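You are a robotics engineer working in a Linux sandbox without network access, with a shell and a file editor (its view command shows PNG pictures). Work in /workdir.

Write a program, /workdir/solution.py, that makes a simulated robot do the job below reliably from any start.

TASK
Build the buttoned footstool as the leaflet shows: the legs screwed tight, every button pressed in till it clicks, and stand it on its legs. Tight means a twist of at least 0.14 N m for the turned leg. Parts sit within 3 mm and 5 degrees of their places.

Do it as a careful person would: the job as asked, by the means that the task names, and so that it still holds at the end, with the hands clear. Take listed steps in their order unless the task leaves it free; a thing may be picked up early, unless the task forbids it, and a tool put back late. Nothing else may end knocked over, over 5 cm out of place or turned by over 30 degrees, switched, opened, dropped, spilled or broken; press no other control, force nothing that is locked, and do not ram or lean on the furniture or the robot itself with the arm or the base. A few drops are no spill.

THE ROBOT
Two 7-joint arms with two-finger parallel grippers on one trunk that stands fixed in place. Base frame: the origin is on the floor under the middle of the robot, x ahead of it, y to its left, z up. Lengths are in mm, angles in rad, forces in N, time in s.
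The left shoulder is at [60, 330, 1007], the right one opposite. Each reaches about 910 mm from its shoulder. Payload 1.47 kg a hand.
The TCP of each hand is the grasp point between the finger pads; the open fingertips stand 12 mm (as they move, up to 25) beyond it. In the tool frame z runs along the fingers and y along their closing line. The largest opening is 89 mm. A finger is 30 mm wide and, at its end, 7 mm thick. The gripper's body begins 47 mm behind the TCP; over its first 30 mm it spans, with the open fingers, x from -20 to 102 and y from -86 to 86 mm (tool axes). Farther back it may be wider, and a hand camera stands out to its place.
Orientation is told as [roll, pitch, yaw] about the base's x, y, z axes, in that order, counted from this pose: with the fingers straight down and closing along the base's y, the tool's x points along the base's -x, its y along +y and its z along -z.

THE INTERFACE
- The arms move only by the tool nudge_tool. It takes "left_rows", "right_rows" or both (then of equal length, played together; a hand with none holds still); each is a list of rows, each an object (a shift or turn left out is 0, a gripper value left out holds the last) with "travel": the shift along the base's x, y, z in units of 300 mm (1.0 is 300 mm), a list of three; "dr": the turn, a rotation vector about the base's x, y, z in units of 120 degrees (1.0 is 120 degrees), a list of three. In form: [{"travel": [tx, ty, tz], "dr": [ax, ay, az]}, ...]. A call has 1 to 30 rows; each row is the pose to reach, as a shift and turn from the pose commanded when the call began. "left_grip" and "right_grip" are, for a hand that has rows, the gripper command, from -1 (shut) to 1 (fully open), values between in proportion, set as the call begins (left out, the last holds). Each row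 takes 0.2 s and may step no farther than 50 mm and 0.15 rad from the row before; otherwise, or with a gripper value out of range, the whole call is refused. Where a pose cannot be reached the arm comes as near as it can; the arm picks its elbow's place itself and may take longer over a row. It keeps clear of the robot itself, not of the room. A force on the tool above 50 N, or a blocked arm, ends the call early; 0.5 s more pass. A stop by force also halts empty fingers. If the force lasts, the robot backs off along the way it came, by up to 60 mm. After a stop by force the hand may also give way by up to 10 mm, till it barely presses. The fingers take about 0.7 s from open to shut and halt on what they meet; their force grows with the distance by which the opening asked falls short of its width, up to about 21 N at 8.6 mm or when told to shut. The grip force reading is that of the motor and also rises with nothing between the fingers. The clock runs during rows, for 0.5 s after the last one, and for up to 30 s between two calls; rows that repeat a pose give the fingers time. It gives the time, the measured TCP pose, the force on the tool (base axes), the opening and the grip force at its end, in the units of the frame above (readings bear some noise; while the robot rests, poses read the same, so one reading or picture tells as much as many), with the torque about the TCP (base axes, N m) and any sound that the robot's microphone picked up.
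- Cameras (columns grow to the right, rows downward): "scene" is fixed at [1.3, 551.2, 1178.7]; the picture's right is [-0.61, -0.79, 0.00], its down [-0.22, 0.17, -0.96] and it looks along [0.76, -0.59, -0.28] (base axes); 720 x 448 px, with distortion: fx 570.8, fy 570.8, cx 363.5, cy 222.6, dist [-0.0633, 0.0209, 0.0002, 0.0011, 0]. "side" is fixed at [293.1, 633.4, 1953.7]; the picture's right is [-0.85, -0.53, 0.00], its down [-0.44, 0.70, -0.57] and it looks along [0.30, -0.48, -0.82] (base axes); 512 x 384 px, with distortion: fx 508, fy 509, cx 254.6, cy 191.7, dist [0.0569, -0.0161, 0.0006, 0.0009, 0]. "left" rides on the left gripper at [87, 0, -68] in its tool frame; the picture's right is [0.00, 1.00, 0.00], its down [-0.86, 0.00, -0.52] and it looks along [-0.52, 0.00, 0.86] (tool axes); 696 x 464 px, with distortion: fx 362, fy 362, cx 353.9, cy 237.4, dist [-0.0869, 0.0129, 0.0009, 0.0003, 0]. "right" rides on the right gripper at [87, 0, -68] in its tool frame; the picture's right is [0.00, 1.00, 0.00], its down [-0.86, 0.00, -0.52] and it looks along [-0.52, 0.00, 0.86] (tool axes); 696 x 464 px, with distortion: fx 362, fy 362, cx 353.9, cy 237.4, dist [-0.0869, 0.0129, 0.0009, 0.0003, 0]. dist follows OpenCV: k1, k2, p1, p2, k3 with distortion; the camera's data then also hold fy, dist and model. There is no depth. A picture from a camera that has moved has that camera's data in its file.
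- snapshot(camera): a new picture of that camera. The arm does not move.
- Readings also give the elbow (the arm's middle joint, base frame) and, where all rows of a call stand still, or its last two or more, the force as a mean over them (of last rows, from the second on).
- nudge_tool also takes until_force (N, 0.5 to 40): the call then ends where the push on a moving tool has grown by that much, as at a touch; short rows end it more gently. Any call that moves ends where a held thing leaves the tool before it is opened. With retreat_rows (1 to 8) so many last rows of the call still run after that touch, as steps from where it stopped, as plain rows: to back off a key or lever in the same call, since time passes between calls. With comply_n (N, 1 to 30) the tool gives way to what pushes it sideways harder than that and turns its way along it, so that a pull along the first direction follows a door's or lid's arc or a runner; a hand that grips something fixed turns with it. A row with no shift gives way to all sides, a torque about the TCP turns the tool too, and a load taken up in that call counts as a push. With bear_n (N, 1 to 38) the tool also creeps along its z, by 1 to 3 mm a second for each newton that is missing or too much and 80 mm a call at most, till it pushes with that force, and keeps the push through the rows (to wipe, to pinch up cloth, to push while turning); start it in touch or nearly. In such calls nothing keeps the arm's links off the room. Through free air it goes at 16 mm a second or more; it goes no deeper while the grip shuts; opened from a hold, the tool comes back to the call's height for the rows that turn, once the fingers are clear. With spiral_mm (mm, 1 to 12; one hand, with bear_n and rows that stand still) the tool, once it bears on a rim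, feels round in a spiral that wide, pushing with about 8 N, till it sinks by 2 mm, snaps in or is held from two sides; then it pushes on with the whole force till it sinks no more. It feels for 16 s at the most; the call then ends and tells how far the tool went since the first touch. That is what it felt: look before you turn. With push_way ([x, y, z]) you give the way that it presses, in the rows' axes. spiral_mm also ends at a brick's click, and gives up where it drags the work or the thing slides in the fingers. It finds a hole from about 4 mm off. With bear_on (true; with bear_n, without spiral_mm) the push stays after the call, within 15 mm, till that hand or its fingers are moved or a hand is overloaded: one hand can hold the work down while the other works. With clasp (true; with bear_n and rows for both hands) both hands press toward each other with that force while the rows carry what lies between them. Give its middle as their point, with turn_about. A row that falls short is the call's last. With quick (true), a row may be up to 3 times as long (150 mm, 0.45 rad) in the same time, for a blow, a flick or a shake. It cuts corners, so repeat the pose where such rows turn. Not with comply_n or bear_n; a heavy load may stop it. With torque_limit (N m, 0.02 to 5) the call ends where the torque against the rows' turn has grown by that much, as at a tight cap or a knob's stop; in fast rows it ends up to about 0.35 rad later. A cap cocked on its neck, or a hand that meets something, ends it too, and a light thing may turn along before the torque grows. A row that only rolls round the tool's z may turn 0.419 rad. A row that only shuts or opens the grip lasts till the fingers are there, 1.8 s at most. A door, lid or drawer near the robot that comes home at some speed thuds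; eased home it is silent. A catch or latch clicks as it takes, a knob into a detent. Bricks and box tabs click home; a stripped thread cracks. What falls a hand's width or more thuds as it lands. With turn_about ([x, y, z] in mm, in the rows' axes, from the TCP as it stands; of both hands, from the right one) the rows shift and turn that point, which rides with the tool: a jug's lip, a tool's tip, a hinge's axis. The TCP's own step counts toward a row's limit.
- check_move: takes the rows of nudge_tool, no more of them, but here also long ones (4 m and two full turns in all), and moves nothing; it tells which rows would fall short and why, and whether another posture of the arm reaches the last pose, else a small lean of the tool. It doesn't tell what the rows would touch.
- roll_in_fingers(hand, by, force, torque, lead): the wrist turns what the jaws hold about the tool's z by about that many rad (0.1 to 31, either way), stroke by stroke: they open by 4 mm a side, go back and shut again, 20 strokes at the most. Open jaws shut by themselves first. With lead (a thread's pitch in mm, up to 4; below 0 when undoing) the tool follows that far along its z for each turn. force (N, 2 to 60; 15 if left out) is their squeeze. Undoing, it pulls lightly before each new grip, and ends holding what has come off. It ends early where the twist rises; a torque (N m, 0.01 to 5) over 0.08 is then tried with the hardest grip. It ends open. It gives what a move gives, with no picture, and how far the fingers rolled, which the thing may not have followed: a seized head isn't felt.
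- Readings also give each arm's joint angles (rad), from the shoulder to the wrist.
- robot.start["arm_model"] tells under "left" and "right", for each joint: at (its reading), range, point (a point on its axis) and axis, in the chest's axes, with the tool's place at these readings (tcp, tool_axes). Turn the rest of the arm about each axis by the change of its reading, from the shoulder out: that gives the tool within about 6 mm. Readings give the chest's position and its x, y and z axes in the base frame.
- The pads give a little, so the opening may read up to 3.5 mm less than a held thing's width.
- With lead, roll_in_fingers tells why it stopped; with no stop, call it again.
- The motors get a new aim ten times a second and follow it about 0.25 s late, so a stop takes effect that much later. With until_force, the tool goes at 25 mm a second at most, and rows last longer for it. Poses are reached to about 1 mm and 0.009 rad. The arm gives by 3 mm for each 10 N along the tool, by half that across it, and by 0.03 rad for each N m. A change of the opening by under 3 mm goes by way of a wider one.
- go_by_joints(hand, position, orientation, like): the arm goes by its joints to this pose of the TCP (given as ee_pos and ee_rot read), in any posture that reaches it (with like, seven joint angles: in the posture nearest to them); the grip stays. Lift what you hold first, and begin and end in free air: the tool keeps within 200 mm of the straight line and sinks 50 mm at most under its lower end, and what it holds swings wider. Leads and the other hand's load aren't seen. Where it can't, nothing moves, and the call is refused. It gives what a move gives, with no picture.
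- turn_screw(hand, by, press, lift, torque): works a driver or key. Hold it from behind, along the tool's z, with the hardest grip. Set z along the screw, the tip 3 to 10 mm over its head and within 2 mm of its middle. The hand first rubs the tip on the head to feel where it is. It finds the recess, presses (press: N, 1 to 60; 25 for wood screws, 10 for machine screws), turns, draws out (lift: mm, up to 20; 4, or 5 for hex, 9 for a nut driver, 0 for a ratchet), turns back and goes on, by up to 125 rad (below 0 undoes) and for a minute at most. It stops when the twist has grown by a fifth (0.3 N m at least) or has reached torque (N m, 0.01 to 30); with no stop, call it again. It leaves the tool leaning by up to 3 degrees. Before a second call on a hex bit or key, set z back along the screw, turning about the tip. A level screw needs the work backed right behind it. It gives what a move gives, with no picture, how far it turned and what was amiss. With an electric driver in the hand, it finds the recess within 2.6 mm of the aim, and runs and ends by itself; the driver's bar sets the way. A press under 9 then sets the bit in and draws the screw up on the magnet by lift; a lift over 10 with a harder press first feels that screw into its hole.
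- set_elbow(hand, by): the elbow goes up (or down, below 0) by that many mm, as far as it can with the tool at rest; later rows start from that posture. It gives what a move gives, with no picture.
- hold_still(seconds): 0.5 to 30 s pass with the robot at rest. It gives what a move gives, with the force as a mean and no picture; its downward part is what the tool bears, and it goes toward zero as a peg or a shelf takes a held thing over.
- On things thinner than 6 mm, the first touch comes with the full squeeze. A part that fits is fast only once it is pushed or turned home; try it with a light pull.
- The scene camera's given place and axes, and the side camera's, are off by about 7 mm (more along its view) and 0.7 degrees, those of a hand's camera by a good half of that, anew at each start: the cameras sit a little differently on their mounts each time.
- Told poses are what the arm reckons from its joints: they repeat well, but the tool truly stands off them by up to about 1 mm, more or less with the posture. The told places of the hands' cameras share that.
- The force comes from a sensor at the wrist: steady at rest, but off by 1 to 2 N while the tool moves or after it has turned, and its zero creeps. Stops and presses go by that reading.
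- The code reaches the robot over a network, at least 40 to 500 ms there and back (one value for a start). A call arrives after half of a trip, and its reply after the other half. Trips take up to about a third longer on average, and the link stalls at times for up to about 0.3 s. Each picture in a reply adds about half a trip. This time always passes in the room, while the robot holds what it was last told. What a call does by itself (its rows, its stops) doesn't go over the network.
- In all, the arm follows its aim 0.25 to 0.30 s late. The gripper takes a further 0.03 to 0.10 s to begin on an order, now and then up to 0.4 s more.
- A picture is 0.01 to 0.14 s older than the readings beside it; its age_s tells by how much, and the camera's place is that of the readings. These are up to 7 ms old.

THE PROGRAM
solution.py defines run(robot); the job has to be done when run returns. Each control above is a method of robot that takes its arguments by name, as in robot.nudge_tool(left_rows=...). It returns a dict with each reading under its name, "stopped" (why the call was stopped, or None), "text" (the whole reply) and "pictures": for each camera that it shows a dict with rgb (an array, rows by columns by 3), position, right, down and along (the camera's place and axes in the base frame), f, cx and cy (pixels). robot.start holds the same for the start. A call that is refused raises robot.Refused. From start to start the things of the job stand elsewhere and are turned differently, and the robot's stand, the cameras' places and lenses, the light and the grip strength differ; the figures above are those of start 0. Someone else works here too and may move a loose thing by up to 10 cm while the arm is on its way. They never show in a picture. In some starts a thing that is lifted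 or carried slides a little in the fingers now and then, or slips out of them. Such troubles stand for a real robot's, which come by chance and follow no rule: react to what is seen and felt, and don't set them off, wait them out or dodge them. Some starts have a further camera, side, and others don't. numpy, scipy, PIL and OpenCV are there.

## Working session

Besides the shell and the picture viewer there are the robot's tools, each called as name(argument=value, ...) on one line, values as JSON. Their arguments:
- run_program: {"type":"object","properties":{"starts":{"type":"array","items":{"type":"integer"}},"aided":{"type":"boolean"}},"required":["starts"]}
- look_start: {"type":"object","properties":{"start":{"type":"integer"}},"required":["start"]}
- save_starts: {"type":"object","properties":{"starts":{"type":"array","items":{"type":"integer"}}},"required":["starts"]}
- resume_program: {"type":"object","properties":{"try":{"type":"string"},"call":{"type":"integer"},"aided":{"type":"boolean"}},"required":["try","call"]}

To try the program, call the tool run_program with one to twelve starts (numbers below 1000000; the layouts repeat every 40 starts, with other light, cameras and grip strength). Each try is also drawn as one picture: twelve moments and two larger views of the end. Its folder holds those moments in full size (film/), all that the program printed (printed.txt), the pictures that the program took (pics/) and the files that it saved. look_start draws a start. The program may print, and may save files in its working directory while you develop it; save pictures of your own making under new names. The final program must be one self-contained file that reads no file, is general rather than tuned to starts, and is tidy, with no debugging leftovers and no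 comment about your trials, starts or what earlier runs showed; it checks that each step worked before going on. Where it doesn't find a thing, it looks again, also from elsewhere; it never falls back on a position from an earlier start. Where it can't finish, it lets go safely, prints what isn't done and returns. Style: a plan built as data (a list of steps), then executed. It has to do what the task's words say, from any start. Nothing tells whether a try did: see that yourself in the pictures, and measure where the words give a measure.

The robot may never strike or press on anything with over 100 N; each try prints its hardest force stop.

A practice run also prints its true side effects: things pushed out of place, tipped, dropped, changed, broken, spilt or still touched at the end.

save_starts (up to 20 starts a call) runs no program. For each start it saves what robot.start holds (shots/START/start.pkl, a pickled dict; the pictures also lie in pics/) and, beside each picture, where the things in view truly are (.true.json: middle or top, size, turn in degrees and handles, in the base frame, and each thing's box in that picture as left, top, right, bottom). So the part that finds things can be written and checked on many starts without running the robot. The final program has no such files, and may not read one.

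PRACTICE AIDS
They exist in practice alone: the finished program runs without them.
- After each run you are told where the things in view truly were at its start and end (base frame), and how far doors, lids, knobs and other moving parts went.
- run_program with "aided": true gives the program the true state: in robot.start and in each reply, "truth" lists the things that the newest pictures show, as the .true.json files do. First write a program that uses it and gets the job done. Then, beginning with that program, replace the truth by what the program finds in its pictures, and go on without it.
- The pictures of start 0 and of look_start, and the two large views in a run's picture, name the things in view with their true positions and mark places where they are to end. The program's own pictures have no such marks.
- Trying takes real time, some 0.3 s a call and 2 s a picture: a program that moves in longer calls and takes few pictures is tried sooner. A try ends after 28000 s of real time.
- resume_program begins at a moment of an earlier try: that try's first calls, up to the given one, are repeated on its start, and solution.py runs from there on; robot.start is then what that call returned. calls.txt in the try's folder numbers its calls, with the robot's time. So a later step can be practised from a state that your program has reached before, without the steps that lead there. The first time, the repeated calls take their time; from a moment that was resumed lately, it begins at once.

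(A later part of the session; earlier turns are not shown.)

```bash
cd /workdir && cat src/c_view.py src/d_find.py
```

```text
# ---------------------------------------------------------------- pictures

def contrast(change):
    """The size of a change in log colour; hue counts for more than brightness, which shadows change too."""
    level = change.mean(-1)
    return np.hypot(level, 2.75 * np.linalg.norm(change - level[..., None], axis=-1))


class View:
    """One picture from a hand, corrected for the lens, the colour cast and how the camera sits on its mount."""

    def __init__(self, picture, hand, mount, tint):
        self.picture, self.hand, self.tint = picture, hand, tint
        self.focal = np.array([picture["f"], picture.get("fy", picture["f"])])
        self.middle = np.array([picture["cx"], picture["cy"]])
        lens = np.array([[self.focal[0], 0, self.middle[0]], [0, self.focal[1], self.middle[1]], [0, 0, 1]])
        raw = np.asarray(picture["rgb"], np.float32)
        maps = cv2.initUndistortRectifyMap(lens, np.array(picture.get("dist", np.zeros(5)), float), None, lens,
                                           raw.shape[1::-1], cv2.CV_32FC1)
        self.rgb = cv2.remap(raw, *maps, cv2.INTER_LINEAR, borderMode=cv2.BORDER_REPLICATE)
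        self.log = np.log(self.rgb + 8)
        self.hidden = np.zeros(raw.shape[:2], np.uint8)
        self.remount(mount)

    def remount(self, mount):
        axes = np.array([self.picture[k] for k in ("right", "down", "along")], float).T
        self.origin = np.array(self.picture["position"], float) + axes @ mount[:3]
        self.axes = axes @ Rot.from_rotvec(mount[3:]).as_matrix()

    def project(self, points):
        local = (np.asarray(points, float) - self.origin) @ self.axes
        return np.clip(local[..., :2] / np.maximum(local[..., 2:], 1e-3), -8, 8) * self.focal + self.middle

    def rays(self, pixels):
        return np.c_[(pixels - self.middle) / self.focal, np.ones(len(pixels))] @ self.axes.T

    def on_plane(self, pixels, point, normal=(0, 0, 1)):
        rays = self.rays(pixels)
        return self.origin + rays * (np.dot(point - self.origin, normal) / (rays @ normal))[:, None]

    def shows(self, points, margin=3):
        uv = self.project(points)
        return np.all((uv > margin) & (uv < np.array(self.rgb.shape[1::-1]) - 1 - margin), axis=-1)

    def hide(self, corners):
        """Marks the part of the picture that a convex thing covers."""
        cv2.fillConvexPoly(self.hidden, cv2.convexHull(np.round(self.project(corners)).astype(np.int32)), 1)

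    def hide_fingers(self, tool, width):
        tip = tip_length(width)
        for side in (1, -1):
            self.hide(tool.world([[x, side * (width / 2 + y), z] for x in (-16.5, 16.5)
                                  for y, z in ((-0.5, tip + 1.5), (10, tip + 1.5), (-0.5, tip - 38), (22, tip - 38))]))
            self.hide(tool.world([[x, side * (width / 2 + y), z] for x in (-16.5, 16.5)
                                  for y, z in ((0, tip - 36), (22, tip - 36), (-12, -47), (50, -47))]))

    def clear(self, pixels):
        """Which pixels lie inside the picture and are not hidden."""
        inside = np.clip(pixels, 4, np.array(self.hidden.shape[::-1]) - 5)
        spot = inside.astype(int)
        return np.all(inside == pixels, axis=-1) & (self.hidden[spot[..., 1], spot[..., 0]] == 0)

    def edges(self, pixels, normals, limit):
        """Offset along each normal to the best colour edge, and how distinct it is."""
        steps = np.arange(-np.ceil(limit) - 3, np.ceil(limit) + 3.1, 0.25)
        uv = (pixels[:, None] + steps[None, :, None] * normals[:, None]).astype(np.float32)
        strip = cv2.remap(self.log, uv[..., 0], uv[..., 1], cv2.INTER_LINEAR, borderMode=cv2.BORDER_REPLICATE)
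        change = gaussian_filter1d(gaussian_filter1d(strip, 0.7, axis=0), 4, axis=1, order=1) * 4
        power = contrast(change)
        best = (power * np.clip(1 - 0.5 * (steps / limit) ** 2, 0, 1)).argmax(1)
        return steps[best], np.clip(power[np.arange(len(best)), best] / 0.12, 0, 1) ** 2

    def sample(self, image, points):
        uv = self.project(points).astype(np.float32)
        return cv2.remap(image, uv[..., 0], uv[..., 1], cv2.INTER_LINEAR, borderMode=cv2.BORDER_REPLICATE)

    def redness(self):
        """How much redder than the frame's pale wood each pixel is."""
        return cv2.GaussianBlur(self.log[..., 0] - self.log[..., 1], (0, 0), 1.2) - self.tint

    def dark_wood(self):
        return (self.redness() > 0.08).astype(np.float32)

    def cloth(self):
        return (self.redness() < -0.28).astype(np.uint8)

    def bores(self):
        """Pixels of the small dark dots that are not on cloth."""
        grey = cv2.GaussianBlur(self.rgb.max(2), (0, 0), 0.8) + 8
        around = cv2.morphologyEx(grey, cv2.MORPH_CLOSE, cv2.getStructuringElement(cv2.MORPH_ELLIPSE, (25, 25)))
        dark = grey < 0.62 * np.minimum(around, cv2.medianBlur(self.rgb.astype(np.uint8), 31).max(2) + 8.0)
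        _, _, stats, centres = cv2.connectedComponentsWithStats(dark * (1 - cv2.medianBlur(self.cloth(), 31)))
        w, h, area = stats[1:, 2:].T
        return centres[1:][(area >= 5) & (area > 0.5 * w * h) & (np.maximum(w, h) < np.minimum(26, 2.6 * np.minimum(w, h)))]

    def cloth_gaps(self):
        """Pixels of the round things that cloth surrounds: eyelets and button heads."""
        _, _, stats, centres = cv2.connectedComponentsWithStats(1 - cv2.medianBlur(self.cloth(), 3))
        w, h, area = stats[1:, 2:].T
        return centres[1:][(area >= 40) & (area > 0.55 * w * h) & (np.maximum(w, h) < np.minimum(80, 2 * np.minimum(w, h)))]

    def disc(self, point, axes, radius, search):
        """Pixel of the round mark near a point on a surface, or None."""
        step = radius / 8
        reach = int((1.6 * radius + search) / step) + 1
        line = np.arange(-reach, reach + 1) * step
        grid = point + line[None, :, None] * axes[:, 0] + line[:, None, None] * axes[:, 1]
        patch = self.sample(self.log, grid)
        odd = np.clip((contrast(patch - np.median(patch, axis=(0, 1))) - 0.15) / 0.4, 0, 1).astype(np.float32)
        r = np.hypot(*np.mgrid[-13:14, -13:14])
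        inner = np.clip(8.5 - r, 0, 1)
        outer = np.clip(13.5 - r, 0, 1) - inner
        score = cv2.matchTemplate(odd, (inner / inner.sum() - outer / outer.sum()).astype(np.float32), cv2.TM_CCORR)
        row, col = np.unravel_index(score.argmax(), score.shape)
        if score[row, col] < 0.5:
            return None
        weight = odd[row:row + 27, col:col + 27] * np.clip(12.5 - r, 0, 1)
        if odd[row:row + 27, col:col + 27][(r > 12) & (r < 13.5)].mean() > 0.12:
            return None
        centre = (grid[row:row + 27, col:col + 27] * weight[..., None]).sum((0, 1)) / weight.sum()
        rim = centre + 1.4 * radius * np.r_[axes.T[:2], -axes.T[:2]]
        return self.project(centre) if self.clear(self.project(rim)).all() else None


class Solid:
    """A part's shape: stacks of rings, of which each two neighbours span a convex piece."""

    def __init__(self, *stacks):
        self.stacks = stacks
        self.pieces = [np.vstack(pair) for stack in stacks for pair in zip(stack, stack[1:])]
        self.surface = np.vstack([np.linspace(a, b, 2 + int(np.linalg.norm(a[0] - b[0]) / 1.5)).reshape(-1, 3)
                                  for stack in stacks for a, b in zip(stack, stack[1:])])

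    def outline(self, view, pose):
        """Pixels along the silhouette, their outward normals and the surface points behind them."""
        pieces = [view.project(pose.world(piece)) for piece in self.pieces]
        corner = np.vstack(pieces).min(0) - 2
        size = np.vstack(pieces).max(0) + 2 - corner
        zoom = min(6, 2000 / size.max())
        mask = np.zeros((size[::-1] * zoom).astype(int), np.uint8)
        for piece in pieces:
            cv2.fillConvexPoly(mask, cv2.convexHull(np.round((piece - corner) * zoom * 16).astype(np.int32)), 1, shift=4)
        line = max(cv2.findContours(mask, cv2.RETR_EXTERNAL, cv2.CHAIN_APPROX_NONE)[0], key=len)[:, 0]
        line = gaussian_filter1d(line / zoom + corner, 4, axis=0, mode="wrap")
        along = (np.roll(line, -4, 0) - np.roll(line, 4, 0))[::int(2 * zoom) + 1]
        pixels = line[::int(2 * zoom) + 1]
        normals = np.c_[-along[:, 1], along[:, 0]] / (np.linalg.norm(along, axis=1)[:, None] + 1e-9)
        surface = pose.world(self.surface)
        return pixels, normals, surface[cKDTree(view.project(surface)).query(pixels)[1]]

    def fit(self, views, pose, shift, tilt=(), pivot=(0, 0, 0), reach=4.0):
        """Moves the part onto the edges in the views.

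        shift and tilt list the ways in which it may move and turn about the pivot, each as long as is likely.
        Returns its pose and the share of the outline that lies on an edge.
        """
        shift, tilt = np.reshape(shift, (-1, 3)), np.reshape(tilt, (-1, 3))
        amounts = np.zeros(len(shift) + len(tilt))
        share = 0.0

        def placed():
            axes = Rot.from_rotvec(amounts[len(shift):] @ tilt).as_matrix() @ pose.axes
            return Pose(pose.world(pivot) + amounts[:len(shift)] @ shift - axes @ pivot, axes)

        for span in reach * np.array([1, 1, 0.7, 0.5, 0.3, 0.2, 0.2]):
            now = placed()
            centre = now.world(pivot)
            slopes, offsets, weights, limits = [], [], [], []
            for view in views:
                if not view.shows(centre, -150):
                    continue
                pixels, normals, points = self.outline(view, now)
                seen = view.clear(pixels)
                if seen.sum() < 8:
                    continue
                pixels, normals, points = pixels[seen], normals[seen], points[seen]
                limit = max(2.5, span * view.focal[0] / np.linalg.norm(centre - view.origin))
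                offset, weight = view.edges(pixels, normals, limit)
                motions = list(shift) + [np.cross(way, points - centre) for way in tilt]
                here = view.project(points)
                slopes.append(np.array([((view.project(points + 0.01 * m) - here) * normals).sum(1) * 100
                                        for m in motions]).T)
                offsets.append(offset)
                weights.append(weight)
                limits.append(np.full(len(offset), limit))
            if not slopes:
                return pose, 0.0
            slope, offset, weight, limit = map(np.concatenate, (slopes, offsets, weights, limits))
            change = np.zeros(len(amounts))
            for width in (1, 0.5, 0.3, 0.3):
                trust = 0.15 * weight / (1 + ((offset - slope @ change) / (width * limit)) ** 2)
                change = np.linalg.solve((slope.T * trust) @ slope + np.eye(len(amounts)),
                                         (slope.T * trust) @ offset - amounts)
            amounts += change
            share = np.mean((np.abs(offset - slope @ change) < 1.5) & (weight > 0.3))
        return placed(), share


def turned(profile):
    """The rings of a round part, from (height, radius) pairs."""
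    angles = np.linspace(0, 2 * np.pi, 72, endpoint=False)
    return np.array([np.c_[radius * np.cos(angles), radius * np.sin(angles), np.full(72, height)]
                     for height, radius in profile])


def slab(half_length, half_width, *heights):
    """The rings of a box."""
    corners = np.array([[1, 1, 0], [-1, 1, 0], [-1, -1, 0], [1, -1, 0], [1, 1, 0]]) * [half_length, half_width, 0]
    ring = np.vstack([np.linspace(a, b, 60) for a, b in zip(corners, corners[1:])])
    return np.array([ring + height * Z for height in heights])


# ---------------------------------------------------------------- the parts

# The frame's own axes: x along its length, z toward the legs, the origin in the middle of its underside.
HALF_LENGTH, HALF_WIDTH, THICKNESS, RAIL, DECK_DEPTH = 140.0, 100.0, 40.0, 18.0, 22.5
HOLES = np.array([[0, 0, 0], [76, 0, 0], [-76, 0, 0], [38, 43, 0], [38, -43, 0], [-38, 43, 0], [-38, -43, 0]], float)
SOCKETS = np.array([[102, 62, 0], [102, -62, 0], [-102, 62, 0], [-102, -62, 0]], float)
UNDER_MARKS = [(hole - DECK_DEPTH * Z, 3.6) for hole in HOLES] + [(socket, 7.5) for socket in SOCKETS]
EYELETS = [(hole, 5.5) for hole in HOLES]

# A leg's heights count from its collar toward its foot.
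LEG_LENGTH, STUD, BELLY, FOOT, KNOB, RACKED_LEG = 90.0, 15.0, 35.0, 80.0, 26.0, 18.0
LEG = Solid(turned([(0, 17.5), (12, 17.5), (17.5, 12.5), (26, 14.9), (35, 15.8), (50, 14), (70.5, 10.7), (74, 13),
                    (86, 13), (90, 10)]))
STOOL = Solid(slab(HALF_LENGTH, HALF_WIDTH, -THICKNESS, 0), *(LEG.stacks[0] + socket for socket in SOCKETS))
FRAME_CORNERS = np.array([[x, y, z] for x in (HALF_LENGTH, -HALF_LENGTH) for y in (HALF_WIDTH, -HALF_WIDTH)
                          for z in (0, -THICKNESS)])
STOOL_CORNERS = np.vstack([FRAME_CORNERS] + [SOCKETS + [0, y, z] for y, z in ((13, 86), (-13, 86), (10, 90), (-10, 90))])

# The pad's own axes: x along its length, from the heel that is held to the toe; the origin at the middle eyelet.
PAD_LENGTH, PAD_WIDTH, PAD_THICKNESS, RECESS = 240.0, 160.0, 36.0, 14.0
HEEL, TOE = np.array([[-PAD_LENGTH / 2, 0, -PAD_THICKNESS], [PAD_LENGTH / 2, 0, -PAD_THICKNESS]])
PAD_CORNERS = slab(PAD_LENGTH / 2, PAD_WIDTH / 2, -PAD_THICKNESS, 0)[:, ::60].reshape(-1, 3)
DECK_MARKS = [(hole + (RECESS - THICKNESS) * Z, 3.6) for hole in HOLES]

# A button's heights count from the top of its head.
BUTTON_LENGTH, HEAD_HEIGHT, HEAD_WIDTH, RACKED_BUTTON = 50.0, 9.0, 22.6, 50.0
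HEAD = Solid(turned([(-9, 11.3), (-4, 11.3), (-2.3, 9), (-1, 6), (0, 3)]))


def find_pattern(view, pixels, plane=np.eye(3)):
    """The pose of the seven button holes among some pixels, parallel to a plane with the given axes; or None."""
    rays = view.rays(pixels) @ plane
    rays = rays[rays[:, 2] < -0.3]
    dots = (rays[:, 0] + 1j * rays[:, 1]) / -rays[:, 2]
    model = HOLES[:, 0] + 1j * HOLES[:, 1]
    best, found = 4.5, None
    for a in dots:
        for b in dots:
            scale = (b - a) / model[1]
            if not 1 / 450 < abs(scale) < 1 / 90:
                continue
            miss = np.abs((dots[None] - a) / scale - model[:, None])
            near = miss.min(1) < 7
            score = np.sum(1 - (miss.min(1)[near] / 7) ** 2)
            if score > best and near.sum() >= 6:
                scale, middle = np.polyfit(model[near], dots[miss.argmin(1)[near]], 1)
                best, found = score, Pose(np.array([middle.real, middle.imag, -1]) / abs(scale), turn(Z, np.angle(scale, True)))
    return found and Pose(view.origin, plane) @ found


def sight_marks(view, pose, marks, search=4.0):
    """The marks (point, radius) of a part that show near their expected places, and their pixels."""
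    seen = [(point, view.disc(pose.world(point), pose.axes, radius, search)) for point, radius in marks
            if view.shows(pose.world(point))]
    seen = [(point, pixel) for point, pixel in seen if pixel is not None]
    return np.reshape([point for point, _ in seen], (-1, 3)), np.reshape([pixel for _, pixel in seen], (-1, 2))


def fit_marks(view, pose, marks, search=4.0, free=False, least=4):
    """A part's pose from its marks, or None. Unless it is free, it only slides and turns on the level."""
    points, pixels = sight_marks(view, pose, marks, search)
    if len(points) < least:
        return None

    def moved(change):
        x, y, yaw, z, roll, pitch = np.r_[change, np.zeros(6 - len(change))]
        return Pose(pose.at + [x, y, z], Rot.from_rotvec(np.array([roll, pitch, yaw]) / 100).as_matrix() @ pose.axes)

    fit = least_squares(lambda change: (view.project(moved(change).world(points)) - pixels).ravel(),
                        np.zeros(6 if free else 3), loss="soft_l1")
    good = np.linalg.norm(fit.fun.reshape(-1, 2), axis=1) < 2.5
    return moved(fit.x) if good.sum() >= max(least, 0.7 * len(points)) else None


def same_way(pose, like):
    """A part looks the same after half a turn: picks the reading nearer to a known one."""
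    return pose if pose.axes[:, 0] @ like.axes[:, 0] > 0 else Pose(pose.at, pose.axes @ turn(Z, 180))


def calibrate(views, height=None):
    """Fits the upturned frame's pose and each hand camera's mount and colour cast to pictures of the frame."""
    sightings, first = [], None
    for view in views:
        pattern = find_pattern(view, view.bores())
        if pattern is not None:
            first = first or pattern + DECK_DEPTH * Z
            points, pixels = sight_marks(view, same_way(pattern, first) + DECK_DEPTH * Z, UNDER_MARKS)
            if len(points) >= 7:
                sightings.append((view, points, pixels))
    if any(sum(view.hand == hand for view, *_ in sightings) < 3 for hand in SIDE):
        raise Trouble("the frame was not found")

    def unpack(values):
        scale = np.array([1, 1, 1, 0.01, 0.01, 0.01])
        return (Pose(first.at + values[:3], turn(Z, values[3]) @ first.axes),
                {LEFT: values[4:10] * scale, RIGHT: values[10:] * scale})

    def misses(values):
        frame, mounts = unpack(values)
        parts = [values[4:] / np.tile([6, 6, 6, 1, 1, 1], 2), [0 if height is None else 5 * (frame.at[2] - height)]]
        for view, points, pixels in sightings:
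            view.remount(mounts[view.hand])
            parts.append((view.project(frame.world(points)) - pixels).ravel())
        return np.concatenate(parts)

    fit = least_squares(misses, np.zeros(16), loss="soft_l1")
    if fit.fun[13:].std() > 1.5:
        raise Trouble("the pictures of the frame do not agree")
    frame, mounts = unpack(fit.x)
    deck = frame.world([HOLES * 0.7 + [19, 0, -DECK_DEPTH]])
    return frame, mounts, {hand: np.median([view.sample(view.redness(), deck) + view.tint
                                            for view, *_ in sightings if view.hand == hand]) for hand in SIDE}


def find_frame(views, last, floor):
    """The pose of the frame, upturned or on its legs, from the first view that shows its holes; or None."""
    for view in views:
        guesses = [last] if abs(last.axes[2, 2]) > 0.9999 else []
        pattern = find_pattern(view, view.bores())
        if pattern is not None:
            height, roll = (THICKNESS, 0) if pattern.at[2] < floor + 0.75 * LEG_LENGTH else (LEG_LENGTH, 180)
            guesses.append(same_way(Pose(at_height(pattern.at, floor + height), pattern.axes @ turn(X, roll)), last))
        tries = [(guess, UNDER_MARKS if guess.axes[2, 2] > 0 else DECK_MARKS, 6) for guess in guesses]
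        if tries:
            guess, *marks = max(tries, key=lambda one: len(sight_marks(view, *one)[0]))
            pose = fit_marks(view, guess, *marks, least=4 if guess is last else 5)
            if pose is not None:
                log('frame', pose.at, 'moved', pose.at - last.at, np.degrees(last.turn_to(pose)))
                return pose
    return None


def find_frame_on_side(views, last, floor):
    """The pose of the stool where it lies on a long side, its legs toward the robot; or None."""
    fits = []
    for roll in (90, 106):
        pose = Pose(last.at, turn(Z, heading(last.axes[:, 0])) @ turn(X, -roll))
        pose += (floor - pose.world(STOOL_CORNERS)[:, 2].min()) * Z
        fits += [STOOL.fit(views[::2], pose + ahead * X, [15 * X, 15 * Y], [0.1 * Z], reach=15)
                 for ahead in range(-100, 101, 20)]
    pose, share = STOOL.fit(views, max(fits, key=lambda fit: fit[1])[0], [5 * X, 5 * Y], [0.05 * Z], reach=8)
    log('on side', pose.at, pose.axes[:, 2], share)
    return pose if share > 0.6 else None


def level_grid(board, height, step):
    """Points all over the work place, some way above the board."""
    xs, ys = np.meshgrid(np.arange(-280, 250, step), np.arange(-450, 450, step), indexing="ij")
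    return board.at + xs[..., None] * X + ys[..., None] * Y + height * Z


def peaks(grid, score, least, apart):
    """The best places of a scored grid, some way apart."""
    score = score.copy()
    for _ in range(16):
        if score.max() < least:
            return
        place = grid[np.unravel_index(score.argmax(), score.shape)]
        score[flat_distance(grid, place) < apart] = 0
        yield place


def find_legs(views, board):
    """The collars of the legs that stand in their rack."""
    grid = level_grid(board, RACKED_LEG, 2.5)
    hits, looks = np.zeros(grid.shape[:2]), np.zeros(grid.shape[:2])
    for view in views:
        dark_wood = view.dark_wood()
        for height, radius in ((8, 14), (35, 13), (60, 10), (84, 10)):
            for way in (X, Y, -X, -Y):
                points = grid + height * Z + radius * way
                seen = view.clear(view.project(points))
                hits += seen * view.sample(dark_wood, points)
                looks += seen
    score = cv2.GaussianBlur(hits / np.maximum(looks, 24), (0, 0), 1)
    fits = [LEG.fit(views, Pose(place), np.diag([5, 5, 0.2]), reach=5) for place in peaks(grid, score, 0.45, 40)]
    return [leg.at for leg, share in sorted(fits, key=lambda fit: -fit[1]) if share > 0.52][:len(SOCKETS)]


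def find_held_leg(side, own, last, tool):
    """The pose of a held leg, which may have slid or swung in the fingers, from a side view and the hand's own."""
    swing = dict(shift=3 * tool.axes.T[::2], tilt=0.08 * tool.axes[:, 1], pivot=FOOT * Z)
    fits = [LEG.fit([side], last.swung(last.world(FOOT * Z), tool.axes[:, 1], tilt) + -slide * Z, reach=7, **swing)
            for slide in (0, 9, -9, 18, 27) for tilt in (0, 10, -10, 20, -20, 30, -30)]
    fits = [LEG.fit([side, own], leg, (tool.axes * [3, 1, 3]).T, (tool.axes * [0.01, 0.08, 0.01]).T, FOOT * Z)
            for leg, _ in sorted(fits, key=lambda fit: -fit[1])[:3]]
    leg, share = LEG.fit([side], max(fits, key=lambda fit: fit[1])[0], reach=6, **swing)
    log('in hand', last.local(leg.world(-STUD * Z)) + STUD * Z, leg.axes[:, 2], share)
    return leg if share > 0.5 else last


def find_buttons(views, board):
    """The tops of the buttons that stand in their rack: plain discs with a colour edge all round them."""
    grid = level_grid(board, RACKED_BUTTON - 6, 2)
    hits, looks = np.zeros(grid.shape[:2]), np.zeros(grid.shape[:2])
    for view in views:
        patch = cv2.GaussianBlur(view.sample(view.log, grid), (0, 0), 0.7)
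        seen = view.clear(view.project(grid))
        inner, outer = (np.array([np.roll(patch, np.round(cells * turn(Z, angle)[:2, 0]).astype(int), (0, 1))
                                  for angle in range(0, 360, 30)]) for cells in (4, 7.3))
        rim = np.clip(contrast(inner - outer) / 0.15 - 0.5, 0, 1).mean(0)
        plain = (inner[..., 0] - inner[..., 2]).std(0) < 0.08
        pale = np.abs((inner[..., 0] - inner[..., 1]).mean(0) - 0.08) < 0.2
        hits += seen * plain * pale * rim ** 3
        looks += seen
    score = cv2.GaussianBlur(hits / np.maximum(looks, 3), (0, 0), 1)
    fits = [HEAD.fit(views, Pose(place + 6 * Z), np.diag([4, 4, 0.2])) for place in peaks(grid, score, 0.28, 25)]
    return [head.at for head, share in fits if share > 0.62][:len(HOLES)]


def find_stem_tip(view, tip):
    """Where the pointed tip of a held button's stem is, on the level of its expected place."""
    side = unit(np.cross(tip - view.origin, Z))
    grid = tip + np.arange(-14, 14, 0.25)[None, :, None] * side + np.arange(-12, 16, 0.25)[:, None, None] * Z
    patch = cv2.GaussianBlur(view.sample(view.log, grid), (0, 0), 1)
    odd = contrast(patch - np.median(patch, axis=1, keepdims=True))
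    odd = np.minimum(odd, np.percentile(odd, 95)).astype(np.float32)
    up, out = np.mgrid[-20:36, -18:19] / 4
    shape = np.clip(0.5 + 4 * (np.minimum(2.1, 0.3 + 0.45 * up) - np.abs(out)), 0, 1).astype(np.float32)
    score = cv2.matchTemplate(odd, shape, cv2.TM_CCOEFF_NORMED)
    row, col = np.unravel_index(score.argmax(), score.shape)
    log('stem score', float(score.max()))
    return view.on_plane(view.project(grid[[row + 20], col + 18]), tip)[0] if score.max() > 0.6 else tip


def find_pad(views, last, floor):
    """The pad's pose, at any slope, from the first view that shows its eyelets or the buttons in them; or None."""
    planes = [last.axes] + [turn(turn(Z, way) @ X, slope) for slope in range(0, 70, 11)
                            for way in np.linspace(0, 360, 1 + slope // 2, endpoint=False)]
    for view in views:
        pixels = view.cloth_gaps()

        def miss(pose):
            return np.minimum(cKDTree(pixels).query(view.project(pose.world(HOLES)))[0], 4).sum()

        patterns = [pattern for pattern in (find_pattern(view, pixels, plane) for plane in planes)
                    if pattern and pattern.at[2] > floor and view.sample(view.cloth(), pattern.world([SOCKETS])).sum() >= 2]
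        poses = [fit_marks(view, pattern, EYELETS, search=8, free=True, least=6) or pattern
                 for pattern in sorted(patterns, key=miss)[:4]]
        if poses:
            return same_way(min(poses, key=miss), last)
    return None


def find_stool(view, last, pad):
    """The upright stool's pose from its dark rim, where the pad hides its holes."""
    view.hide(pad.world(PAD_CORNERS * 1.03))
    wood = np.where(view.hidden, 0, 2 * view.dark_wood() - 1).astype(np.float32)
    rings = [slab(HALF_LENGTH + out, HALF_WIDTH + out, -THICKNESS, 0)[:, 3::6] for out in (-14, -4, 5)]
    shifts = np.mgrid[-45:46:3, -45:46:3, 0:1].reshape(3, -1).T
    guesses = []
    for angle in range(-12, 13, 2):
        pose = last.swung(last.at, Z, angle)
        inner, outer, beside = ([view.sample(wood, pose.world(ring) + shifts[:, None]) for ring in pair] for pair in rings)
        score = (inner[0] + outer[0] - np.minimum(*beside)).mean(1) - (np.linalg.norm(shifts, axis=1) + abs(angle)) / 1000
        guesses.append((score.max(), pose + shifts[score.argmax()]))
    pose, share = STOOL.fit([view], max(guesses, key=lambda guess: guess[0])[1], [2 * X, 2 * Y], [0.02 * Z])
    log('stool', pose.at - last.at, np.degrees(last.turn_to(pose)[2]), share)
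    return pose if share > 0.6 else last
```

```bash
cd /workdir && cat src/d_room.py; sed -n 1,330p src/e_job.py
```

```text
# ---------------------------------------------------------------- room for the fingers

class Room:
    """What stands on the table, as blocks: each the pose of its top, its half length and its half width."""

    def __init__(self, blocks):
        self.blocks = blocks

    def clearance(self, points):
        """How far each point is from the nearest block; below zero it is inside."""
        gaps = np.full(np.shape(points)[:-1], np.inf)
        for top, half_length, half_width in self.blocks:
            x, y, z = np.moveaxis(top.local(points), -1, 0)
            gaps = np.minimum(gaps, np.maximum(np.maximum(np.abs(x) - half_length, np.abs(y) - half_width), z))
        return gaps

    def play(self, tools, width):
        """For each pose of a gripper, how far it is from the nearest block."""
        tip = tip_length(width)
        finger = [(0, tip - 37), (0, tip), (7, tip), (7, tip - 7), (14, tip - 9), (16, tip - 37), (24, tip - 42), (50, -45)]
        lines = [[(x, side * (width / 2 + y), z) for y, z in finger] for x in (-15, 0, 15) for side in (1, -1)]
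        lines += [[(x, y, z) for x, z in ((-50, -260), (-38, -115), (-25, -47), (25, -47), (38, -115), (50, -260))]
                  for y in (-53, -26, 26, 53)]
        lines += [[(x, y, z) for x, z in ((-55, -260), (-55, -80), (-25, -47), (102, -47), (102, -90))] for y in (-18, 18)]
        hull = np.vstack([np.linspace(a, b, 2 + int(np.linalg.norm(np.subtract(a, b)) / (4 if b[2] > -30 else 14)))[1:]
                          for line in lines for a, b in zip(line, line[1:])])
        return self.clearance(np.reshape([tool.world(hull) for tool in tools], (-1, len(hull), 3))).min(1)


def frame_blocks(frame):
    if frame.axes[2, 2] < 0.7:
        top = at_height(frame.at, frame.world(STOOL_CORNERS)[:, 2].max())
        return [(Pose(top, turn(Z, heading(frame.axes[:, 0]))), HALF_LENGTH, HALF_WIDTH)]
    return ([(frame @ Pose(-DECK_DEPTH * Z), HALF_LENGTH, HALF_WIDTH)]
            + [(frame @ Pose(side * (HALF_LENGTH - RAIL / 2) * X), RAIL / 2, HALF_WIDTH) for side in (1, -1)]
            + [(frame @ Pose(side * (HALF_WIDTH - RAIL / 2) * Y), HALF_LENGTH, RAIL / 2) for side in (1, -1)]
            + [(frame @ Pose(socket), 20, 20) for socket in SOCKETS])


def leg_grip(height, lean, way, spin, reach):
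    """A tool pose in a leg's own axes, with which the fingertips reach so far past its axis."""
    axes = tool_axes(lean, way, spin)
    slant = axes[:, 0] @ turn(Z, way) @ X
    depth = (reach - abs(slant) * (15 - 10 * abs(slant))) / np.sin(np.radians(lean))
    return Pose(height * Z + axes @ [-10 * slant, 0, depth - tip_length(KNOB)], axes)


def grips_round(leg, height, leans, reaches):
    return [leg @ leg_grip(height, lean, way, spin, reach)
            for reach in reaches for lean in leans for spin in (180, 0) for way in range(0, 360, 12)]


def top_side(leg):
    """The same leg, with its own x axis turned downward."""
    side = unit(np.cross(Z + 1e-6 * X, leg.axes[:, 2]))
    return Pose(leg.at, np.c_[np.cross(side, leg.axes[:, 2]), side, leg.axes[:, 2]])


def find_stray_leg(views, board, room):
    """The pose of a leg that is neither in the rack nor in its place, or None."""
    grid = np.stack([level_grid(board, height, 5) for height in range(8, 100, 5)])
    hits, looks = np.zeros(grid.shape[:3]), np.zeros(grid.shape[:3])
    for view in views:
        dark_wood, seen = view.dark_wood(), view.clear(view.project(grid))
        hits += seen * np.array([view.sample(dark_wood, level) for level in grid])
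        looks += seen
    solid = hits > 0.85 * np.maximum(looks, 3)
    solid[solid] = room.clearance(grid[solid]) > 4
    density = gaussian_filter(solid.astype(float), 1.5)

    def fit(guess, reach):
        return LEG.fit(views, guess, reach * np.eye(3), 0.025 * reach * guess.axes.T[:2], pivot=BELLY * Z, reach=reach)

    fits = []
    for place in list(peaks(grid, density, 0.45, 70))[:3]:
        points = grid[(density > 0.4) & (np.linalg.norm(grid - place, axis=-1) < 70)]
        axis = np.linalg.svd(points - points.mean(0), full_matrices=False)[2][0]
        for way in (sign * unit(axis * [1, 1, rise]) for sign in (1, -1) for rise in (1, 0.3)):
            fits += [fit(Pose(points.mean(0) - middle * way, np.c_[across(way), way]), 8) for middle in (22, 36)]
    fits = [fit(leg, 4) for leg, _ in sorted(fits, key=lambda one: -one[1])[:3] if room.clearance(leg.world(BELLY * Z)) > 6]
    leg, share = max(fits, key=lambda one: one[1], default=(None, 0))
    log('stray', leg and leg.world(37.5 * Z), leg and leg.axes[:, 2], share)
    return top_side(leg) if share > 0.7 else None


# ---------------------------------------------------------------- the job

TIGHT = 0.25  # N m
PITCH = 1.25
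REST = {LEFT: (470, 380, 1060), RIGHT: (470, -270, 1060)}
OTHER = {LEFT: RIGHT, RIGHT: LEFT}

# Places and attitudes (lean, way, spin) from which the left hand sees all parts; the right hand mirrors them.
TOUR = [((600, 90, 970), (0, 0, 20)), ((660, 0, 960), (12, -30, 120)), ((650, 30, 960), (25, -15, 195)),
        ((680, 210, 990), (25, 0, 180)), ((700, 160, 960), (15, -20, 290))]


def search_pattern(spacing):
    """Level offsets: a spot itself, twice, then a ring about it."""
    return [0 * X] * 2 + [turn(Z, angle) @ X * spacing for angle in range(0, 360, 60)]


def sloped(toe, way, slope):
    """The pose of the pad when it slopes down toward its toe."""
    axes = turn(Z, way) @ turn(Y, slope)
    return Pose(toe - axes @ TOE, axes)


def under(heel, way, slope, width, overlap):
    """The tool's pose when its sloping lower finger reaches some way under the pad's heel."""
    axes = tool_axes(90 - slope, way, 270)
    return Pose(heel - axes @ [0, -width / 2, tip_length(width) - overlap], axes)


class Job:
    """What is known of the parts, and the steps that put them together. Each step can be begun anew."""

    def __init__(self, robot):
        self.rig = Rig(robot)
        self.board = None  # the kit's board: its origin under the middle button, y along their row
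        self.bounds = None  # the near, right and left bounds of the free room on the board
        self.fixtures = []  # the table, the board and its racks, as blocks
        self.frame = None
        self.pad = None
        self.rack = []  # the legs' places in their rack
        self.legs = []
        self.stray = None  # the pose of a leg that has fallen
        self.balked = []  # tool poses on the way to which the fingers met something
        self.buttons = []
        self.taken = None  # the right hand's pose where it took the leg or button that it holds
        self.held = None  # the pose of that part in the hand
        self.hinge = None  # the tool's axis about which it leans from that part
        self.surveys = 0
        self.quarters = 0
        self.filled = []
        self.strokes = 0
        self.padded = False
        self.fastened = []

    # ---- looking

    def park(self, hand):
        rest = Pose(REST[hand], tool_axes(0, 0, SIDE[hand] * 150))
        if np.linalg.norm(self.rig.aim[hand].at - rest.at) > 5:
            self.rig.travel(hand, rest)

    def tour(self, rise):
        """Pictures of the whole work place, by one hand after the other."""
        views = []
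        for hand in (RIGHT, LEFT):
            side = SIDE[hand]
            self.park(OTHER[hand])
            for (x, y, z), (lean, way, spin) in TOUR:
                self.rig.travel(hand, Pose([x, side * y, z + rise], tool_axes(lean, side * way, side * spin)))
                views.append(self.rig.look(hand))
        self.park(LEFT)
        return views

    def viewpoints(self, hand, point):
        """Pictures of a place, each from somewhere else."""
        way = self.rig.bearing(hand, point)
        for lean, swing, distance in ((30, 0, 175), (35, 20, 230), (30, -20, 200)):
            axes = tool_axes(lean, way + SIDE[hand] * swing)
            stand = Pose(point - axes @ [-35, 0, distance], axes)
            if self.rig.reaches(hand, stand):
                self.rig.travel(hand, stand)
                yield self.rig.look(hand)

    def see_frame(self, views):
        frame = find_frame(views, self.frame, self.board.at[2])
        if frame is None:
            raise Trouble("the frame was not found")
        self.frame = frame

    def see_pad(self, views):
        pad = find_pad(views, self.pad, self.board.at[2])
        if pad is None:
            raise Trouble("the pad was not found")
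        self.pad = pad

    def rail_toward(self, way):
        """The middle of the upturned frame's rail that faces most nearly a given way."""
        middles = self.frame.world(np.r_[np.eye(3)[:2], -np.eye(3)[:2]] * [HALF_LENGTH - RAIL / 2, HALF_WIDTH - RAIL / 2, 0])
        return max(middles, key=lambda middle: unit(middle - self.frame.at) @ way)

    def feel_height(self, point):
        rig = self.rig
        over = Pose(point + tip_length(SHUT) * Z, tool_axes(0, 0))
        rig.travel(LEFT, over + 120 * Z)
        rig.move(LEFT, over + 9 * Z, SHUT, rest=2)
        if not rig.shift(LEFT, -18 * Z, step=1, until_force=3):
            raise Trouble("the fingers did not meet the frame")
        height = rig.pose(LEFT).at[2] - tip_length(SHUT) + 0.8
        log('felt', height, point[2])
        rig.move(LEFT, over + 120 * Z, OPEN)
        return height

    def survey(self):
        """Finds the parts, the free room between them, and how the hand cameras sit."""
        rig = self.rig
        self.surveys += 1
        views = self.tour(30 * (self.surveys - 1))
        self.frame = calibrate(views)[0]
        frame, rig.mounts, rig.tints = calibrate(views, self.feel_height(self.rail_toward(-X)))
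        self.frame = same_way(frame, Pose(Z, turn(Z, -90)))
        for view in views:
            view.remount(rig.mounts[view.hand])
            view.tint = rig.tints[view.hand]
        floor = frame + -THICKNESS * Z
        self.legs, self.buttons = find_legs(views, floor), find_buttons(views, floor)
        self.pad = find_pad(views[::-1], Pose(Z), floor.at[2])
        if len(self.legs) < len(SOCKETS) or len(self.buttons) < len(HOLES) or self.pad is None:
            raise Trouble("not all parts were found")
        self.rack = list(self.legs)
        row = sorted(self.buttons, key=lambda button: button[1])
        self.board = Pose(at_height(np.mean(row, axis=0), floor.at[2]), turn(Z, heading(row[-1] - row[0]) - 90))
        self.bounds = (24, self.board.local(self.legs)[:, 1].max() + 33, self.board.local(self.pad.at)[1] - 89)
        self.fixtures = [(self.board + -9 * Z, 999, 999), (self.board @ Pose(142 * X), 170, 355),
                         (self.board + 30 * Z, 15, 195), (Pose(np.mean(self.legs, axis=0), self.board.axes), 68, 63),
                         *[(self.pad @ Pose([x, 0, -PAD_THICKNESS]), 8, 60) for x in (70, -70)]]

    def room(self):
        tops = [(leg + LEG_LENGTH * Z, 17) for leg in [*self.legs, *self.frame.world(SOCKETS[self.filled])]]
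        tops += [(button, 11) for button in self.buttons]
        return Room(self.fixtures + frame_blocks(self.frame) + [(Pose(top), radius, radius) for top, radius in tops]
                    + [(self.pad, PAD_LENGTH / 2, PAD_WIDTH / 2)] * (len(self.filled) < len(SOCKETS)))

    def settled(self, pose, corners, lift):
        """The nearest pose that keeps the corners in the free room, the lowest of them just above the board."""
        near, right, left = self.bounds
        points = self.board.local(pose.world(corners))
        low, high = points.min(0), points.max(0)
        return pose + self.board.axes @ [max(near - low[0], 0), max(right - low[1], 0) + min(left - high[1], 0),
                                         lift - low[2]]

    # ---- after trouble

    def let_go(self, keep=False):
        """Sets down what the hands hold and draws them clear; a leg or button may be kept for another go."""
        rig = self.rig
        rig.aim = {hand: rig.pose(hand) for hand in SIDE}
        if not rig.holds(RIGHT):
            self.taken = None
        if self.taken is not None:
            rig.shift(RIGHT, max(REST[RIGHT][2] - 20 - rig.aim[RIGHT].at[2], 0) * (Z - 0.1 * X), step=15)
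            if keep:
                return
            rig.travel(RIGHT, self.taken + 180 * Z)
            self.taken = None
        holding = [hand for hand in SIDE if rig.holds(hand)]
        if holding:
            rig.move_both({hand: rig.aim[hand] + -180 * Z for hand in holding}, step=6, until_force=3)
        for hand in SIDE:
            if rig.aim[hand].at[2] < REST[hand][2] - 20:
                rig.grip(hand, max(rig.width(hand) + 14, 38))
                rig.move(hand, rig.aim[hand].back(45), step=15)
                rig.shift(hand, max(REST[hand][2] - 40 - rig.aim[hand].at[2], 0) * (Z - 0.2 * X))

    def take_stock(self):
        """Looks at everything anew, and slides the upturned frame back if it is out of its place."""
        if self.board is None:
            return
        views = self.tour(95)
        floor = self.board.at[2]
        if self.padded:
            self.see_pad(views)
            self.level_pad()
        else:
            self.pad = find_pad(views, self.pad, floor) or self.pad
            frame = find_frame(views, self.frame, floor)
            if frame is None and len(self.filled) == len(SOCKETS):
                frame = find_frame_on_side(views, self.frame, floor)
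            self.frame = frame or self.frame
        self.buttons = [top for top in find_buttons(views, self.board) if abs(self.board.local(top)[0]) < 10]
        self.legs = [leg for leg in find_legs(views, self.board) if flat_distance(self.rack, leg).min() < 4]
        if self.taken is None and len(self.legs) + len(self.filled) < len(SOCKETS):
            self.stray = find_stray_leg(views, self.board, self.room())
        log('stock', self.frame.at, self.frame.axes[:, 2], self.pad.at, len(self.legs), len(self.buttons))
        if self.frame.axes[2, 2] > 0.7 and self.stray is None:
            self.turn_frame(self.quarters)

    # ---- a leg that has fallen

    def aloft(self, hand, tool):
        """A pose above another, clear of all parts and with the wrist a little nearer to the shoulder."""
        lifted = Pose(at_height(tool.back(55).at, max(self.board.at[2] + 205, tool.at[2] + 140)), tool.axes)
        return lifted.swung(lifted.at, turn(Z, self.rig.bearing(hand, tool.at)) @ Y, -10)

    def reach_in(self, hands, tools, width, touch=None):
        """Brings a hand to the roomiest and steepest of some poses, the earlier the better. Tells which hand, if any."""
        rig = self.rig
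        tools = [tool for tool in tools if tool.axes[2, 2] < -0.6 and abs(tool.back(WRIST).at[1]) < 380
                 and all(np.linalg.norm(tool.back(55).at - other.back(55).at) > 12 for other in self.balked)]
        plays = self.room().play(tools, width)
        merits = [min(play, 3) - 3 * tool.axes[2, 2] - 3 * abs(tool.axes[2, 1]) - 2 * rank / len(tools)
                  for rank, (tool, play) in enumerate(zip(tools, plays))]
        for tool in (tools[rank] for rank in np.argsort(merits)[::-1] if plays[rank] > 0.5):
            for hand in hands:
                if rig.reaches(hand, tool.back(55), self.aloft(hand, tool)) and rig.clears_wall(hand, tool + 5 * X):
                    log('reach in', hand, tool.at, tool.axes[:, 2], width, self.room().play([tool], width))
                    self.park(OTHER[hand])
                    rig.travel(hand, self.aloft(hand, tool), TUCK[hand])
                    rig.move(hand, tool.back(55), None if rig.holds(hand) else width, step=20)
                    if rig.move(hand, tool.back(-6 if touch else 0), step=3, until_force=touch or 8) and not touch:
                        self.balked.append(tool)
                        raise Trouble("the fingers met something on their way")
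                    return hand
        return None

    def draw_out(self, hand):
        tool = self.rig.aim[hand]
        self.rig.move(hand, tool + 25 * Z if self.rig.holds(hand) else tool.back(55), step=8)
        self.rig.move(hand, self.aloft(hand, tool), step=25)

    def lay_on_deck(self, hand, held):
        """Puts the held leg down inside the frame, so that the right hand can get at its foot."""
        room = self.room()
        spots = sorted(self.frame.world([[x, y, 16 - DECK_DEPTH] for x in range(-60, 61, 15) for y in range(-45, 46, 15)]),
                       key=lambda spot: flat_distance(spot, self.rig.arms[RIGHT].shoulder))
        legs = [top_side(Pose(spot, turn(Z, way) @ turn(Y, -93.5)) @ Pose(-BELLY * Z))
                for way in (60, 45, 75, -15, 0, 95, -45) for spot in spots]
        legs = [leg for leg in legs if room.clearance(leg.world([[0, y, z] for y in (12, -12) for z in (-STUD, FOOT)])).min() > 12]
        handy = [leg for leg, play in zip(legs, room.play([leg @ leg_grip(FOOT, 48, 0, 0, 5) for leg in legs], 36)) if play > 6]
        for choice in (handy, legs):
            tools = [leg @ Pose(0 * Z, turn(Z, roll)) @ held.inverse() for leg in choice for roll in range(0, 360, 12)]
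            if self.reach_in([hand], tools, self.rig.width(hand) + 4, touch=2):
                self.rig.grip(hand, self.rig.width(hand) + 9)
                return
        raise Trouble("no place was found to lay the leg down")

    def drag_leg(self, leg):
        """Two fingertips press on the fallen leg and draw it to where there is more room. Tells whether they could."""
        room = self.room()
        spine = leg.world(np.linspace(-5 * Z, FOOT * Z, 12))
        ways = [sign * unit(at_height(axis, 0)) for axis in leg.axes.T[1:] for sign in (1, -1)]
        for shift in (distance * way for distance in range(25, 200, 10) for way in ways):
            if (room.clearance(np.linspace(spine, spine + shift, 20)).min() > 9
                    and room.play(grips_round(leg + shift, BELLY, [90], [8]), 50).max() > 3):
                hand = self.reach_in([RIGHT, LEFT], grips_round(leg, BELLY, [90, 75, 105], [-14]), 12, touch=3)
                if hand:
                    log('drag', shift)
                    self.rig.shift(hand, shift, step=4, until_force=8)
                    self.rig.shift(hand, 150 * Z - 30 * X, step=20)
                    return True
        return False

    def recover_leg(self):
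        """Takes the fallen leg by its foot. Where it lies too awkwardly, it is moved first or left for later."""
        rig = self.rig
        for _ in range(5):
            leg, self.stray = self.stray, None
            if leg is None:
                return
            if self.reach_in([RIGHT], grips_round(leg, FOOT, [24, 48], [14, 11]), 35):
                self.take(leg, KNOB)
                self.draw_out(RIGHT)
                return
            leans = [80, 95, 60, 112]
            hand = (self.reach_in([RIGHT, LEFT], grips_round(leg, BELLY, leans, [10, 7]), 40)
                    or self.reach_in([RIGHT, LEFT], grips_round(leg, FOOT, leans, [8]), 32))
            if hand:
                rig.grip(hand, SHUT)
                if not rig.holds(hand):
                    raise Trouble("the fingers missed the fallen leg")
                held = rig.pose(hand).inverse() @ leg
                self.draw_out(hand)
                self.lay_on_deck(hand, held)
                self.draw_out(hand)
            elif not self.drag_leg(leg):
                return
            self.take_stock()

    # ---- legs

    def pick_leg(self, lean):
        """Draws the next leg from the rack."""
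        rig = self.rig
        self.legs.sort(key=lambda leg: self.board.local(leg) @ [0.3, 1, 0])
        base = self.legs[-1]
        axes = tool_axes(lean, rig.bearing(RIGHT, base))
        rig.travel(RIGHT, Pose(base + 165 * Z, axes).back(6), TUCK[RIGHT])
        rig.move(RIGHT, Pose(base + 120 * Z, axes).back(6), 50, rest=1)
        leg, share = LEG.fit([rig.look(RIGHT)], Pose(base), np.diag([3, 3, 0.3]))
        if share < 0.5:
            raise Trouble("the leg is not where it was")
        rig.move(RIGHT, Pose(leg.at + 75 * Z, axes).back(6), step=20)
        self.take(leg, KNOB)
        self.legs.pop()
        rig.follow({RIGHT: [rig.aim[RIGHT] + rise * Z for rise in (6, 12, 18, 30, 45, 63)]})

    def take(self, part, width):
        rig = self.rig
        rig.grip(RIGHT, SHUT)
        if abs(rig.width(RIGHT) - width) > 4:
            raise Trouble("the fingers missed the part")
        self.taken = rig.pose(RIGHT)
        self.held = self.taken.inverse() @ part
        self.hinge = np.sign(self.held.axes[0, 2]) * Y

    def upright(self, way):
        """The tool's axes when the held part is upright and the fingers lean a given way."""
        axes = self.held.axes.T
        return turn(Z, way - heading(np.cross(Z, axes @ self.hinge))) @ axes

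    def see_held_leg(self, index):
        """Looks at the held leg and its socket with both hands."""
        rig = self.rig
        own, side, tool = rig.look(RIGHT), rig.look(LEFT), rig.pose(RIGHT)
        side.hide_fingers(tool, rig.width(RIGHT))
        frame = find_frame([own, side], self.frame, self.board.at[2])
        self.frame = frame or self.frame
        socket = self.frame.world(SOCKETS[index])
        pixel = side.disc(socket, self.frame.axes, 7.5, 5)
        if pixel is not None:
            log('side off', socket - side.on_plane(pixel[None], socket)[0])
```

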